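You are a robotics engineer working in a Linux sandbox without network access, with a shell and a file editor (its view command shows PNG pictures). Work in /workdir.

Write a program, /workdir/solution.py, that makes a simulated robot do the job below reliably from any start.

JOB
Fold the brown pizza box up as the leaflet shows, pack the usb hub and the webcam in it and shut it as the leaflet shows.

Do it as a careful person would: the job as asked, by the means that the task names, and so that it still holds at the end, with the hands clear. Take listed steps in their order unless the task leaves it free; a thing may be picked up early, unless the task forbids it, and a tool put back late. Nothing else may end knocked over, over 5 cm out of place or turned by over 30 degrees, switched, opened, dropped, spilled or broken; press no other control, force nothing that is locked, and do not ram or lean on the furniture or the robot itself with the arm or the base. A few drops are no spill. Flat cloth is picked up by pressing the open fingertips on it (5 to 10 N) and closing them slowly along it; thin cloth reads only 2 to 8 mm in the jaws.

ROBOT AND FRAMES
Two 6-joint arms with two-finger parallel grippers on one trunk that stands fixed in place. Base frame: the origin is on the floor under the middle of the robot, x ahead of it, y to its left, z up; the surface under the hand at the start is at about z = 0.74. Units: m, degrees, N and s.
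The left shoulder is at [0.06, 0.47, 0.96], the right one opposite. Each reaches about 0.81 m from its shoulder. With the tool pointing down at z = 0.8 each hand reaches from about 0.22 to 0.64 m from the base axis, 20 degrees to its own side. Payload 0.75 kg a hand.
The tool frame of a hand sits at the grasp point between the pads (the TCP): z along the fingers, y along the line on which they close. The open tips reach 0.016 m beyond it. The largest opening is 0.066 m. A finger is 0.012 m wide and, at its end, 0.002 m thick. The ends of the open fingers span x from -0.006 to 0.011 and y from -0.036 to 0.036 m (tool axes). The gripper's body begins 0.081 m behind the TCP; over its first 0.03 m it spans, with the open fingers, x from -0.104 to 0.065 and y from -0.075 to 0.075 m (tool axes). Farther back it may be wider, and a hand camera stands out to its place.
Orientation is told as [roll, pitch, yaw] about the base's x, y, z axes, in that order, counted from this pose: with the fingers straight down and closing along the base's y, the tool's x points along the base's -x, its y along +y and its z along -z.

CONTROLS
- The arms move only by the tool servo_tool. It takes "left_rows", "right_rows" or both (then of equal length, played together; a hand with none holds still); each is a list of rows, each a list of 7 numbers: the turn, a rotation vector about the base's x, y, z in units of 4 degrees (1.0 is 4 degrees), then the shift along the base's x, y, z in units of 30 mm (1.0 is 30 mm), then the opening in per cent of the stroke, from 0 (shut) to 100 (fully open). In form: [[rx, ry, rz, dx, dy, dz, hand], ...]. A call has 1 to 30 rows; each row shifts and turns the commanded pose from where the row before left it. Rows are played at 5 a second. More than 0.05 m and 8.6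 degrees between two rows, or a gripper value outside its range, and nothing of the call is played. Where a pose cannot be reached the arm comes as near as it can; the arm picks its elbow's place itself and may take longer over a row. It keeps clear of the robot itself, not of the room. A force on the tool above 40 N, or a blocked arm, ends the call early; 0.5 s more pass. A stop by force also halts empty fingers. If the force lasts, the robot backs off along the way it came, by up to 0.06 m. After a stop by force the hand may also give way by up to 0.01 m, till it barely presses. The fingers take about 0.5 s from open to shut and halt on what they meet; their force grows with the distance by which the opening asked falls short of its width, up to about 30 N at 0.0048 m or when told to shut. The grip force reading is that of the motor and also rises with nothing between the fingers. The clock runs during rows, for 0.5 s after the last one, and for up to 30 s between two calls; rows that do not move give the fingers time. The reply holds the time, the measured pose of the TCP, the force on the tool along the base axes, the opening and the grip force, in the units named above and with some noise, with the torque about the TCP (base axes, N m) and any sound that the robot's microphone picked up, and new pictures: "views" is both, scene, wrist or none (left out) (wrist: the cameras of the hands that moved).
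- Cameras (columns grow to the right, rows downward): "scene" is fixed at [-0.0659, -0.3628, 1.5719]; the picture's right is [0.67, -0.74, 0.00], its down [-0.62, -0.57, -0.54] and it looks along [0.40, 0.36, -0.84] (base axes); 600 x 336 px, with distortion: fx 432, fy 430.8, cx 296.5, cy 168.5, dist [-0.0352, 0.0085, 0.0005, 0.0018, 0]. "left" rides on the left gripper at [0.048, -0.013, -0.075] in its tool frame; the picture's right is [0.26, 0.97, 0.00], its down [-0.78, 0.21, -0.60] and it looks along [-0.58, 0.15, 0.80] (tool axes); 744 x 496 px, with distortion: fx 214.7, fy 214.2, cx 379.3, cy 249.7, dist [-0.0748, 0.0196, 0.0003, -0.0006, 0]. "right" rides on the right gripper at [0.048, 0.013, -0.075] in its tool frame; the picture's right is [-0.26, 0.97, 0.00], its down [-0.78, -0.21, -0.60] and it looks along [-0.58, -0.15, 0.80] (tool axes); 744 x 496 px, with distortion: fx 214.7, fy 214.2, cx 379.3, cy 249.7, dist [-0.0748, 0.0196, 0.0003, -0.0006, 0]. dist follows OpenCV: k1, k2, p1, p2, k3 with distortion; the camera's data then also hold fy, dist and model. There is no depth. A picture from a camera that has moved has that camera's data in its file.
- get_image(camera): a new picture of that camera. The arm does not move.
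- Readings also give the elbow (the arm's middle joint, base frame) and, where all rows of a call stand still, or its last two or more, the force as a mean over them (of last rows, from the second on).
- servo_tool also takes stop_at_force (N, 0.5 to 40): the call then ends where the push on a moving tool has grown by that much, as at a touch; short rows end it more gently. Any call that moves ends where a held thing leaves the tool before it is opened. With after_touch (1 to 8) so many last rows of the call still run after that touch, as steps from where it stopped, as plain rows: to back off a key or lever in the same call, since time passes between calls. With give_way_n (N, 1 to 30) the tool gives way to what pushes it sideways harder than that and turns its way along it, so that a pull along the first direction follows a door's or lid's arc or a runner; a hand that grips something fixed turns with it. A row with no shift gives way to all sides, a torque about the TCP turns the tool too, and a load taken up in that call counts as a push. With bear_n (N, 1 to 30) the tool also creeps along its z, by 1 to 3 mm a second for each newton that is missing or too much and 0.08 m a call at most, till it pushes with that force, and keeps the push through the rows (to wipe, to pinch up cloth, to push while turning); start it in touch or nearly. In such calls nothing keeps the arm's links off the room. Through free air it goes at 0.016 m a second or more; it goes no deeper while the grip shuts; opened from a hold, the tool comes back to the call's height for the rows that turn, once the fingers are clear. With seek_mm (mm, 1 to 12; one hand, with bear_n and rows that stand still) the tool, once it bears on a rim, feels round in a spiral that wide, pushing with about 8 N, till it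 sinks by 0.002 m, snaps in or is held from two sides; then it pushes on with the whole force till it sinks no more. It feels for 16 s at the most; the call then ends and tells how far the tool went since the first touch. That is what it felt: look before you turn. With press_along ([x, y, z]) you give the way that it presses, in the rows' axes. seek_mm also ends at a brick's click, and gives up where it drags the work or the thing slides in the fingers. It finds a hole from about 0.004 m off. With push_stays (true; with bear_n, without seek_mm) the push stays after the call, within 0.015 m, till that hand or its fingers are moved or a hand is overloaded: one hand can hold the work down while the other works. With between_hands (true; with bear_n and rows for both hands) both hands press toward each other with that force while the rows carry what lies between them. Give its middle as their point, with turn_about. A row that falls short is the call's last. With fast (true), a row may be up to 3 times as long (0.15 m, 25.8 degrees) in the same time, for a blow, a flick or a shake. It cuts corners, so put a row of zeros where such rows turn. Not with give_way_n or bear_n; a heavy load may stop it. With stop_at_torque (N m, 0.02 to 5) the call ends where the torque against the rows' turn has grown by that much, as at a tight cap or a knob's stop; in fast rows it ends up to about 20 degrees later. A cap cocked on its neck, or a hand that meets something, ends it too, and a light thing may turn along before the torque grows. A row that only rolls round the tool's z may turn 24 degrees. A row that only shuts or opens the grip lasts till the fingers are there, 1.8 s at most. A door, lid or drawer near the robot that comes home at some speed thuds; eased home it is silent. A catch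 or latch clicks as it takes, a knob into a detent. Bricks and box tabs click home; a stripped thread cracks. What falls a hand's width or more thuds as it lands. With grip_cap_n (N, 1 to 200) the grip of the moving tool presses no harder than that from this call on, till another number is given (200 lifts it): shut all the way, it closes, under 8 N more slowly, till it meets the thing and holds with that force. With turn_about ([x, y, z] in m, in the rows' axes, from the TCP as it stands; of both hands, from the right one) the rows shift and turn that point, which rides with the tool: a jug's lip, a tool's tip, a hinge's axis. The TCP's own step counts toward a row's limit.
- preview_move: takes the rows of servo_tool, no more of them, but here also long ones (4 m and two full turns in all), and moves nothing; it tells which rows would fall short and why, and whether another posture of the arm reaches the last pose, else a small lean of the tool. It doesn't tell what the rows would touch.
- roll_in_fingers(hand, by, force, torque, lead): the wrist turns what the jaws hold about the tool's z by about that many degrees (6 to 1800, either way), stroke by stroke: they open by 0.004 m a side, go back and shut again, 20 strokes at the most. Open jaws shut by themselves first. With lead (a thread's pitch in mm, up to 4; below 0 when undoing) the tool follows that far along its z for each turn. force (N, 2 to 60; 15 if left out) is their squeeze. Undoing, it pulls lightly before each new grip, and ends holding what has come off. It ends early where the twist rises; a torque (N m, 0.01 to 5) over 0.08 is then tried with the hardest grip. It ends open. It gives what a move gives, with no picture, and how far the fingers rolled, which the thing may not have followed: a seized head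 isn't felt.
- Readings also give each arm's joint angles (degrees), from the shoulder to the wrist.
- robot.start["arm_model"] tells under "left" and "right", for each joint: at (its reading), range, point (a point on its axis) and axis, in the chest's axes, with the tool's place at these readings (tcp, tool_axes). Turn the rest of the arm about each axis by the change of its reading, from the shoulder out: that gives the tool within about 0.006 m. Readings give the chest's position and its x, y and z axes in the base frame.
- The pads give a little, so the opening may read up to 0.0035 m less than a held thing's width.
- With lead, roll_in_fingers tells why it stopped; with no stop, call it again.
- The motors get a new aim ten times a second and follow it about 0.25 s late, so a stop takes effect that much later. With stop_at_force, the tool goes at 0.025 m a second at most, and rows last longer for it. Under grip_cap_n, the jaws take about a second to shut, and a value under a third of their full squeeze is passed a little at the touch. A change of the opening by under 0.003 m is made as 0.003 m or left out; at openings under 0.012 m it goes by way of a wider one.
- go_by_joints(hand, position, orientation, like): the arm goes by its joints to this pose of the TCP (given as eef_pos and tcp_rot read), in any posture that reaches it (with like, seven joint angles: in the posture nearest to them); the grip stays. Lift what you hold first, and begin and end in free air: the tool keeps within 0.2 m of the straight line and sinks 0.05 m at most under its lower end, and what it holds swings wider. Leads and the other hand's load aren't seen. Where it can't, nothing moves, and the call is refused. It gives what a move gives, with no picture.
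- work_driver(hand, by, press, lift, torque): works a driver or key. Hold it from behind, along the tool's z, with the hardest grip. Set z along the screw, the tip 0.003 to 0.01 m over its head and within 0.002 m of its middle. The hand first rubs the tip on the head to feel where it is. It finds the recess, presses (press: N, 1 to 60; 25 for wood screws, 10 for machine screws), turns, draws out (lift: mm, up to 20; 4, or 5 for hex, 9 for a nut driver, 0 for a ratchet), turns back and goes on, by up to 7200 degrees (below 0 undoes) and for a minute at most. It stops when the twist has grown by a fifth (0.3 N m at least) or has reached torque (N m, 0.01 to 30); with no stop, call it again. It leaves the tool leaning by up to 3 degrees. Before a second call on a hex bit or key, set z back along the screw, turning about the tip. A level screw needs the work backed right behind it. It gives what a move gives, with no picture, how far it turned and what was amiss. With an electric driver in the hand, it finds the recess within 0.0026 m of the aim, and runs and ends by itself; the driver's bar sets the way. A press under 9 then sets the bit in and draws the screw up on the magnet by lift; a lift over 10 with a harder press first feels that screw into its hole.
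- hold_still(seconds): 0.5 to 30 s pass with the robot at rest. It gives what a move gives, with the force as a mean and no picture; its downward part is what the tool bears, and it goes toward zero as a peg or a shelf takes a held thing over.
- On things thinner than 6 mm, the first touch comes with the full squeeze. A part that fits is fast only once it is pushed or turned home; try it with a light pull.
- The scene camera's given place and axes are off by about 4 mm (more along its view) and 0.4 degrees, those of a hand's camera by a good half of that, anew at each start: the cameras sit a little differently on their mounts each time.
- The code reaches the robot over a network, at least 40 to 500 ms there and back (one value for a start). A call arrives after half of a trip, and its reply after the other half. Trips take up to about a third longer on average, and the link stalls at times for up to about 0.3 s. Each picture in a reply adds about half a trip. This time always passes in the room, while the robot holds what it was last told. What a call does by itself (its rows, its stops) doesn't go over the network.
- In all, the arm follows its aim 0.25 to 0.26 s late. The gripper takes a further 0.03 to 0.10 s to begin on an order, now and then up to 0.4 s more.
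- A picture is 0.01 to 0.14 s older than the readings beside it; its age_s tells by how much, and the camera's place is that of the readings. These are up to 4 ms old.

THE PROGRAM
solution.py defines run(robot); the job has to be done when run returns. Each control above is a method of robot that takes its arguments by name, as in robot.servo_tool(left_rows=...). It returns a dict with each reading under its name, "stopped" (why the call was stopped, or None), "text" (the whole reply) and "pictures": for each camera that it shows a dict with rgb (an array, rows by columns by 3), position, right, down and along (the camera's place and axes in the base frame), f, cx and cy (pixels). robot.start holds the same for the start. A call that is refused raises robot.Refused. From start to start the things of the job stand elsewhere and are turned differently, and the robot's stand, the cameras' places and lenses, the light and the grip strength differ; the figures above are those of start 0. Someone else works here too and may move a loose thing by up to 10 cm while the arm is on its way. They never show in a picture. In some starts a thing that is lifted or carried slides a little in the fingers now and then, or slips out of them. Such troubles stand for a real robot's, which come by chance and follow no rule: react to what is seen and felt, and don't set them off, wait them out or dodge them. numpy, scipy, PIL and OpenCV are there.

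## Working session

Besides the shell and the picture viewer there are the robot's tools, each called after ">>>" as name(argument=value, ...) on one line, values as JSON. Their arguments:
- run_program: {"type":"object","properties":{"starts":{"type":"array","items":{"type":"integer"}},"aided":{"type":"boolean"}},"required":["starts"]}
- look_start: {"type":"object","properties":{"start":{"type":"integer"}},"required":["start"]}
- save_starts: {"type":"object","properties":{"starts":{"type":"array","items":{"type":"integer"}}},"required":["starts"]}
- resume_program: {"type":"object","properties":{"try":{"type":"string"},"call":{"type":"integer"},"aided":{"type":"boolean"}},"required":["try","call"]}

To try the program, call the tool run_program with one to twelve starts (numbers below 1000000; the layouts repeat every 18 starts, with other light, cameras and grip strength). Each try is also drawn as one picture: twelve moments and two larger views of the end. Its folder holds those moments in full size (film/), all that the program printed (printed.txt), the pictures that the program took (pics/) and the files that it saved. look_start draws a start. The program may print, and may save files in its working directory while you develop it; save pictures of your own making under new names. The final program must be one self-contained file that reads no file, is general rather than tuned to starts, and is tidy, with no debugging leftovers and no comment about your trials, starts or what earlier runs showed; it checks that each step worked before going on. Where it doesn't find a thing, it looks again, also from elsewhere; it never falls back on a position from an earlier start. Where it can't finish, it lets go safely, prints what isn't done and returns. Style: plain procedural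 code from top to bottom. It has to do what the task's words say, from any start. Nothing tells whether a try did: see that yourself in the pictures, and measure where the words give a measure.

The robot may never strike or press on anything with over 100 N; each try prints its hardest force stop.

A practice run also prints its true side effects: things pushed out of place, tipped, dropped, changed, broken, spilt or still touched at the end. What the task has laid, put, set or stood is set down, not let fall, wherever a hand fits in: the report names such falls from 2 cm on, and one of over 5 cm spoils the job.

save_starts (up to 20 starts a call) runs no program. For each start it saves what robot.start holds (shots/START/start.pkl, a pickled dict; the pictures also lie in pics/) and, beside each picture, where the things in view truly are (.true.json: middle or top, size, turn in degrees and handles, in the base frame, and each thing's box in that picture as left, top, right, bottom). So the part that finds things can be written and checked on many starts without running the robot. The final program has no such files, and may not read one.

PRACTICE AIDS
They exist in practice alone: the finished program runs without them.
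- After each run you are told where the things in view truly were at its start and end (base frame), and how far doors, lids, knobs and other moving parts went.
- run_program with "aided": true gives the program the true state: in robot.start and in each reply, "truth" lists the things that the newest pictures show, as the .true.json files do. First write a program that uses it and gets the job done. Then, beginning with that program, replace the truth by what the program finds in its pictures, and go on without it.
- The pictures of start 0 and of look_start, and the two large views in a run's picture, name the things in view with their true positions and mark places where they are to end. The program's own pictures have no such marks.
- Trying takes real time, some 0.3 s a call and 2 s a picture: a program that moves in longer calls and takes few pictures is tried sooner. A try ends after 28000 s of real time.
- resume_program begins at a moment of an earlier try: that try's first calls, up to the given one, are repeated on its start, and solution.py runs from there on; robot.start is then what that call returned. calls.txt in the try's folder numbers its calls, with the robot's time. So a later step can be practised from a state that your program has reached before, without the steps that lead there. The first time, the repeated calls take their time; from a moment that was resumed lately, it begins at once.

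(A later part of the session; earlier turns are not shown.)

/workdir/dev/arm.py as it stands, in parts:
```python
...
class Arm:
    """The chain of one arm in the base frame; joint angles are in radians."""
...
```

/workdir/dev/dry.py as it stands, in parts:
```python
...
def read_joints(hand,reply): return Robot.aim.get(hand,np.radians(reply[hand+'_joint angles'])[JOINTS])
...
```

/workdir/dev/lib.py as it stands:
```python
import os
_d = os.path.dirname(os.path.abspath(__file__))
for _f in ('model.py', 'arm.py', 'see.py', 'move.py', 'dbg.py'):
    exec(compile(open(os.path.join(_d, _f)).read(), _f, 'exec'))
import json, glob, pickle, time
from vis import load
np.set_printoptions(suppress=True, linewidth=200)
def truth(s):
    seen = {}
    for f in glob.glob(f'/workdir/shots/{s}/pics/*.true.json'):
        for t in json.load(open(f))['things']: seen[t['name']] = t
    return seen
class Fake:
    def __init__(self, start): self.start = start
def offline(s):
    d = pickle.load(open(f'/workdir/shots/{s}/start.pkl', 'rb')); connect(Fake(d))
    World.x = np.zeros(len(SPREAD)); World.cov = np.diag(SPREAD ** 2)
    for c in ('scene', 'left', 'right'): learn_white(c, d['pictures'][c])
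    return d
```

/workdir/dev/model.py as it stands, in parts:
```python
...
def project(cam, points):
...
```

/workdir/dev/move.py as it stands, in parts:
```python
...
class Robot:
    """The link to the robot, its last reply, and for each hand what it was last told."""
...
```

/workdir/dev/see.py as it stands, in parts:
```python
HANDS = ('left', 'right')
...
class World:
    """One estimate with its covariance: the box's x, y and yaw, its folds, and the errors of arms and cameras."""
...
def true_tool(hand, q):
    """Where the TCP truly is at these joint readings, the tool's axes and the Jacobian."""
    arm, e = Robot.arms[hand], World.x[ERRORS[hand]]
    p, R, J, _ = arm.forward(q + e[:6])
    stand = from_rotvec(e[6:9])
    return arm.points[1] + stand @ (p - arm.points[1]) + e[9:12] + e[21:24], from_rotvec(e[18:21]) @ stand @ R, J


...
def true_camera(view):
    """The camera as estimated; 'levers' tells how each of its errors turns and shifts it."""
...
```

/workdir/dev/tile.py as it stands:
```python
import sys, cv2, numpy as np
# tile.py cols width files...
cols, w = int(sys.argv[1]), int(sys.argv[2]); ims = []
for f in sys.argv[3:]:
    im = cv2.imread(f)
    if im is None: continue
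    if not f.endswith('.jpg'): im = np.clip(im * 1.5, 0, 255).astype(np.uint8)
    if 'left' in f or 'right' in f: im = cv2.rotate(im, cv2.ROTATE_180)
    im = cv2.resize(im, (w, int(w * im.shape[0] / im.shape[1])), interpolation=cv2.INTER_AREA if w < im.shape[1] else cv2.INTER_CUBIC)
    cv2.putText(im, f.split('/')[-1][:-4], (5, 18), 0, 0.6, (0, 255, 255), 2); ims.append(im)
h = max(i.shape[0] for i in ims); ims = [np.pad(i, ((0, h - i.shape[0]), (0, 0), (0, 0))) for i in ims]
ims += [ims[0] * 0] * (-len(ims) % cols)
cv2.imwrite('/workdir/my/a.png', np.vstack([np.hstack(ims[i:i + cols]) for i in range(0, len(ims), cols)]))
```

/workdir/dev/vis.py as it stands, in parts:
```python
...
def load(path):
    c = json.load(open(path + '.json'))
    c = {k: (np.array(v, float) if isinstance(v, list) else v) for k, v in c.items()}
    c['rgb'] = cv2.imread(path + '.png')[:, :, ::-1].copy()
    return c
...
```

View /workdir/my/a.png

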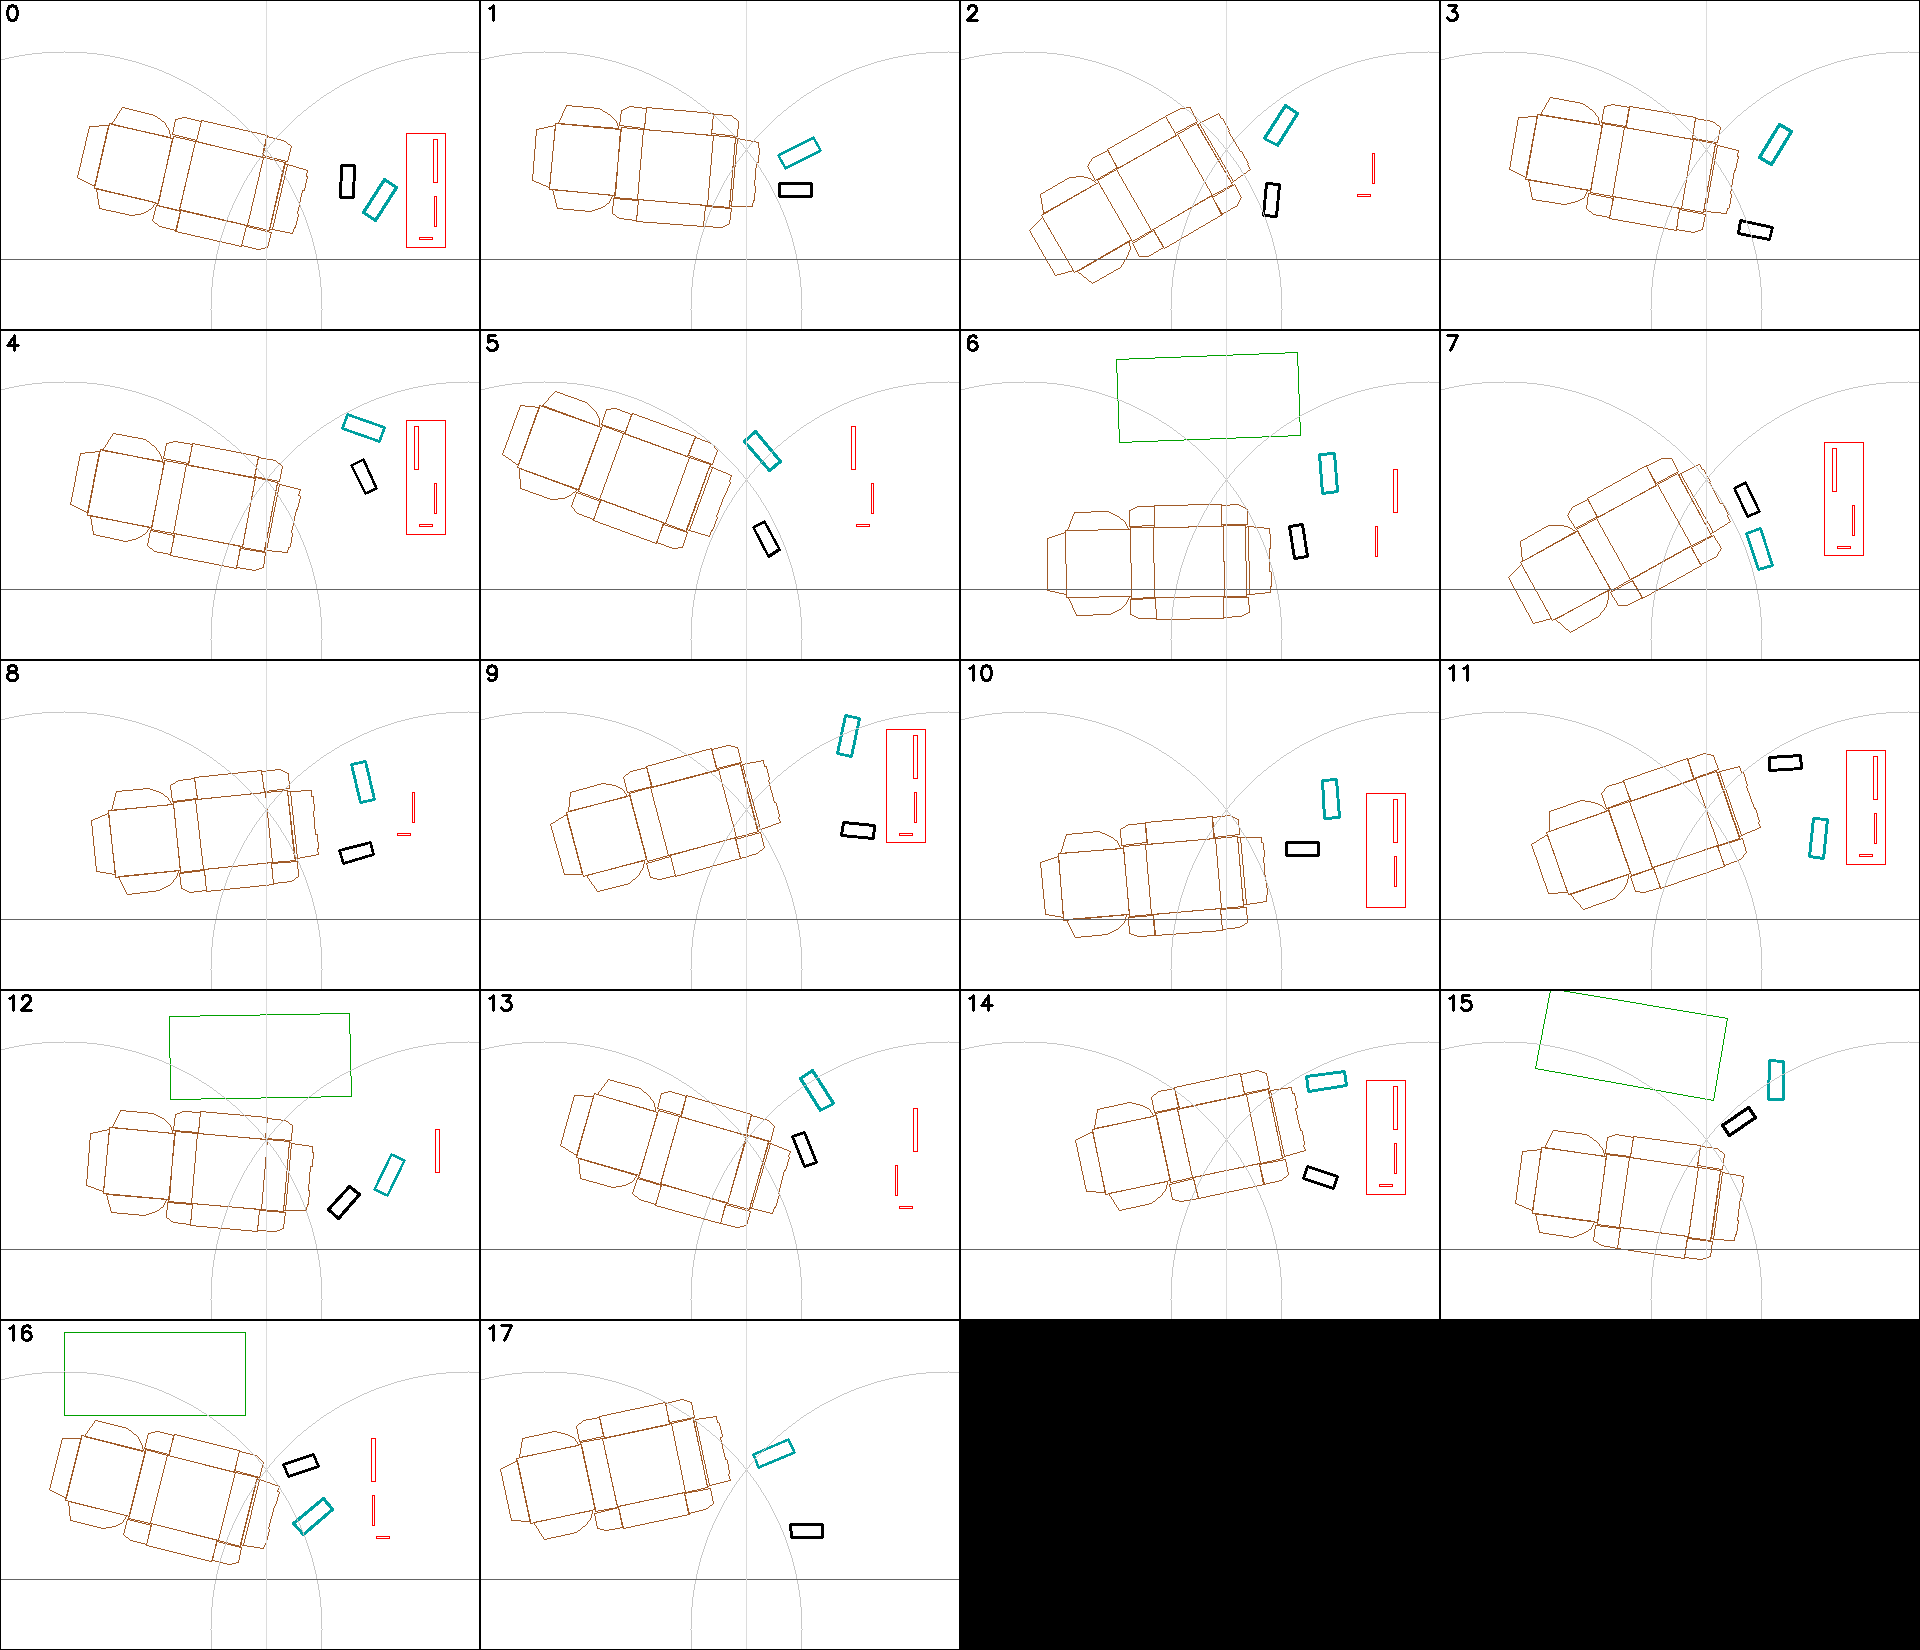

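```bash
cd /workdir; ls runs/064_start12/pics | head -20; python3 dev/tile.py 3 640 $(ls runs/064_start12/pics/*right.png | sed -n '3,5p') shots/5/pics/*right.png shots/9/pics/*right.png shots/16/pics/*right.png shots/5/pics/*scene.png shots/9/pics/*scene.png shots/4/pics/*scene.png
```

```text
165_right.json
165_right.png
167_right.json
167_right.png
170_right.json
170_right.png
178_right.json
178_right.png
179_right.json
179_right.png
187_right.json
187_right.png
188_right.json
188_right.png
189_right.json
189_right.png
190_left.json
190_left.png
192_left.json
192_left.png
```

View /workdir/my/a.png

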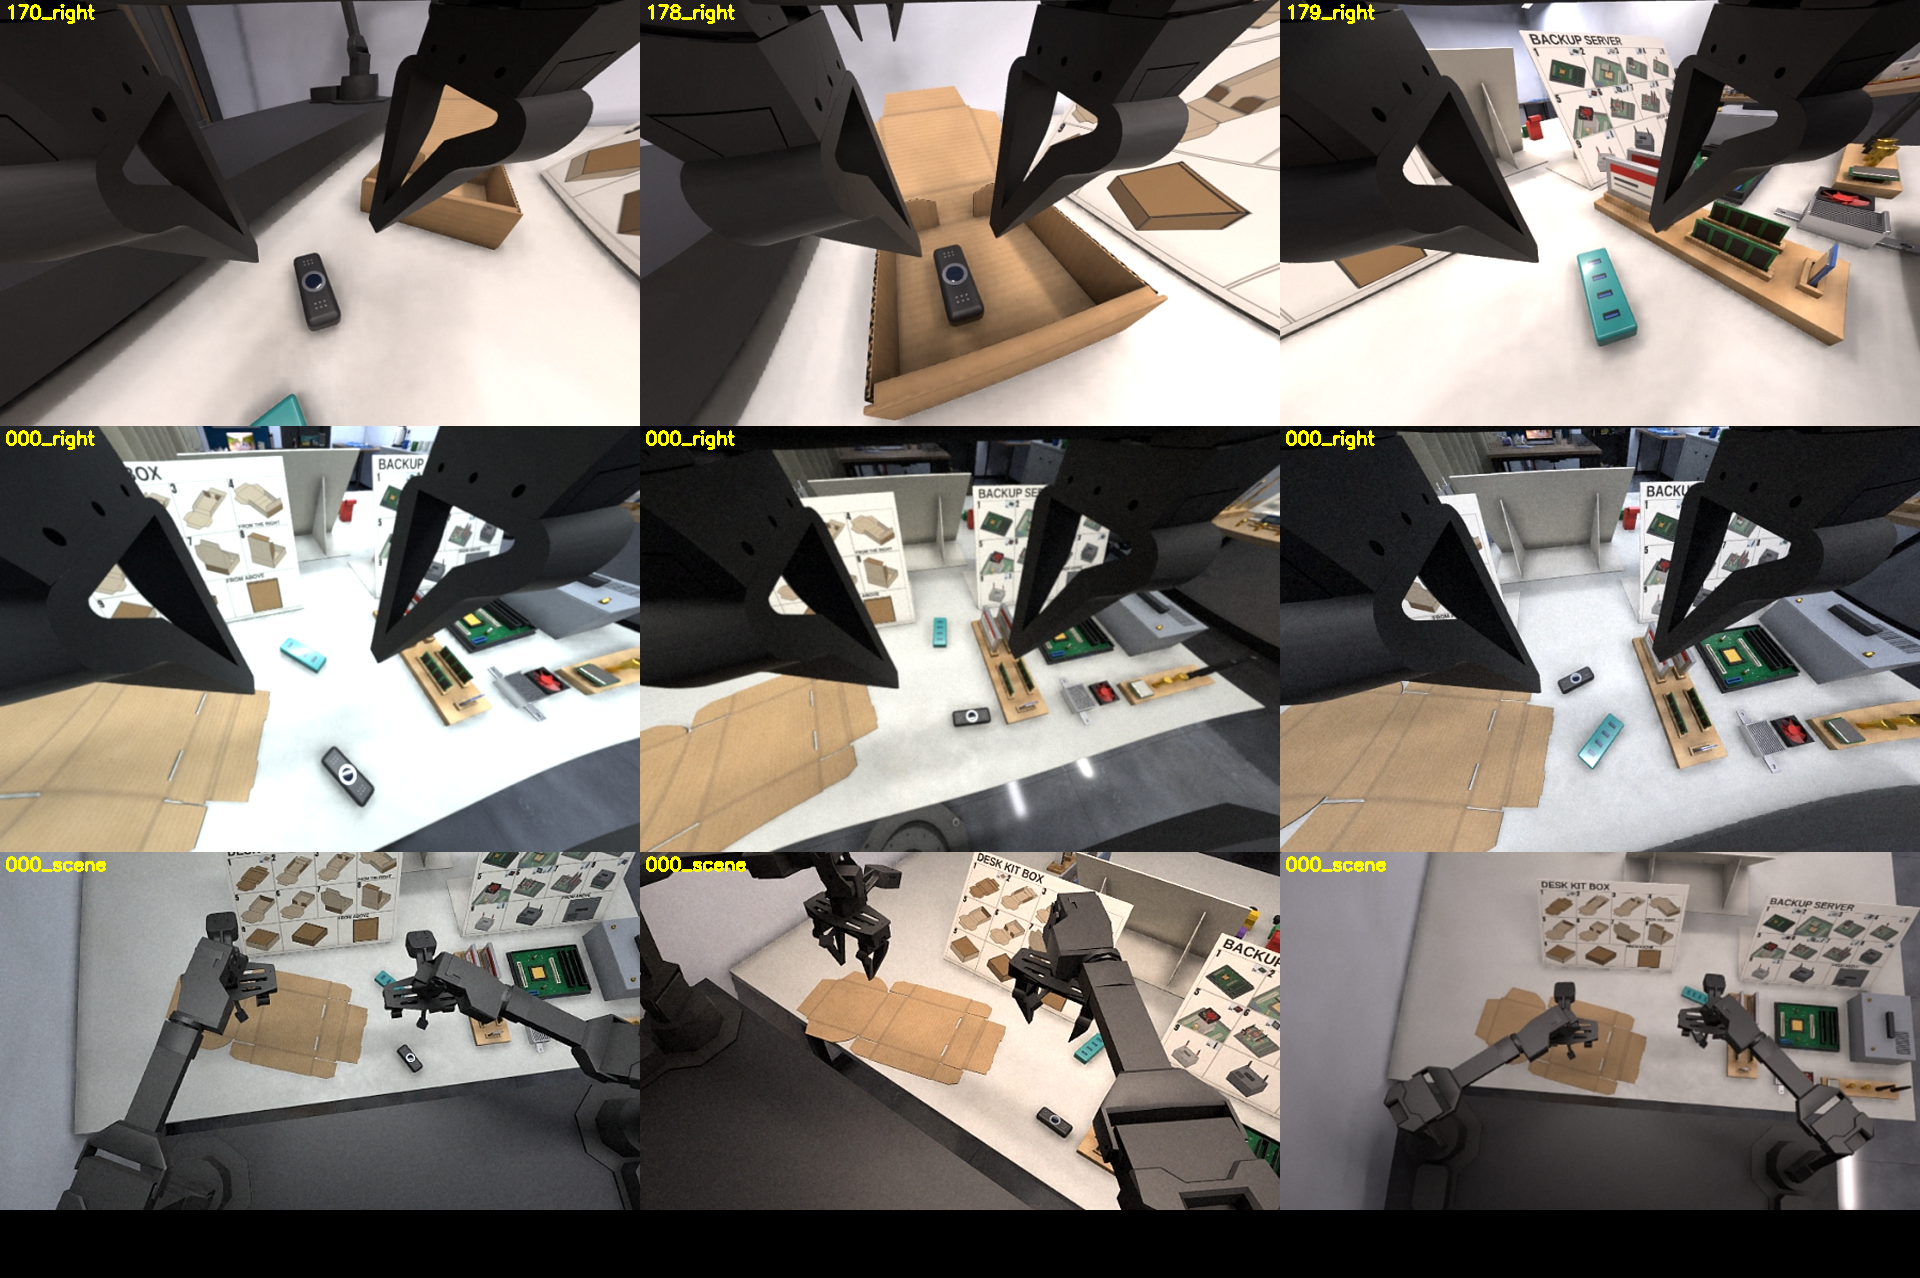

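```bash
mkdir -p /workdir/dev2; cd /workdir/dev; cat > /tmp/m.py <<'E'
import sys; sys.path.insert(0,'/workdir/dev')
from lib import *
def block(x0,x1,y0,y1,z0,z1): return [(x,y,z) for x in (x0,x1) for y in (y0,y1) for z in (z0,z1)]
FINGER=[block(-1,9.5,-0.3,1.5,16.6,16.6)+block(-13,16.5,2,15.5,-19,-19), block(-13,16.5,2,16,-19,-19)+block(-19,23,3,27,-24,-24)+block(-28,30,3,30,-52,-52), block(-28,30,0,30,-52,-52)+block(-20,20,-3,26,-76,-76)]
BODY=[block(-20,20,-74,74,-98,-77),block(-42,25,-25,25,-225,-97),block(-120,-40,-24,24,-138,-93),block(20,66,-27,27,-92,-68)]
ims=[]
for run,ns in (('064',(59,63,66,67,69,77,80)),('044',(10,20))):
    d=pickle.load(open(glob.glob('/workdir/runs/%s_*/log.pkl'%run)[0],'rb')); Robot.arms={h:Arm(d['first'],h) for h in HANDS}; w={}
    for e in d['log']:
        if e['kind']=='move': r=e['reply']; continue
        if e['n'] not in ns: continue
        World.x=e['x']; v=e['views'][0]; cam=true_camera(v); im=(255*np.clip(v['rgb'][:,:,::-1]/255*1.3,0,1)**0.6).astype(np.uint8).copy()
        for h in HANDS:
            p,R,_=true_tool(h,read_joints(h,r)); g=r[h+'_gripper_width']*500
            parts=[(np.array(f)+(0,g,0))*(1,s,1) for f in FINGER for s in (1,-1)]+([np.array(b) for b in BODY] if h!=v['name'] else [])
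            for P in parts:
                P=np.array([a+(b-a)*t for a in P for b in P for t in (0,0.25,0.5)])
                uv=project(cam,p+P/1000@R.T); uv=uv[uv[:,0]>-9999]
                if len(uv)>2: cv2.polylines(im,[cv2.convexHull(uv.astype(np.int32))],True,(0,0,255),1)
        ims.append(cv2.resize(im[::-1,::-1],(620,413),interpolation=cv2.INTER_AREA))
ims+=[ims[0]*0]*(-len(ims)%3)
cv2.imwrite('/workdir/my/a.png',np.vstack([np.hstack(ims[i:i+3]) for i in range(0,len(ims),3)]))
E
python3 /tmp/m.py
```

```text
(no output)
```

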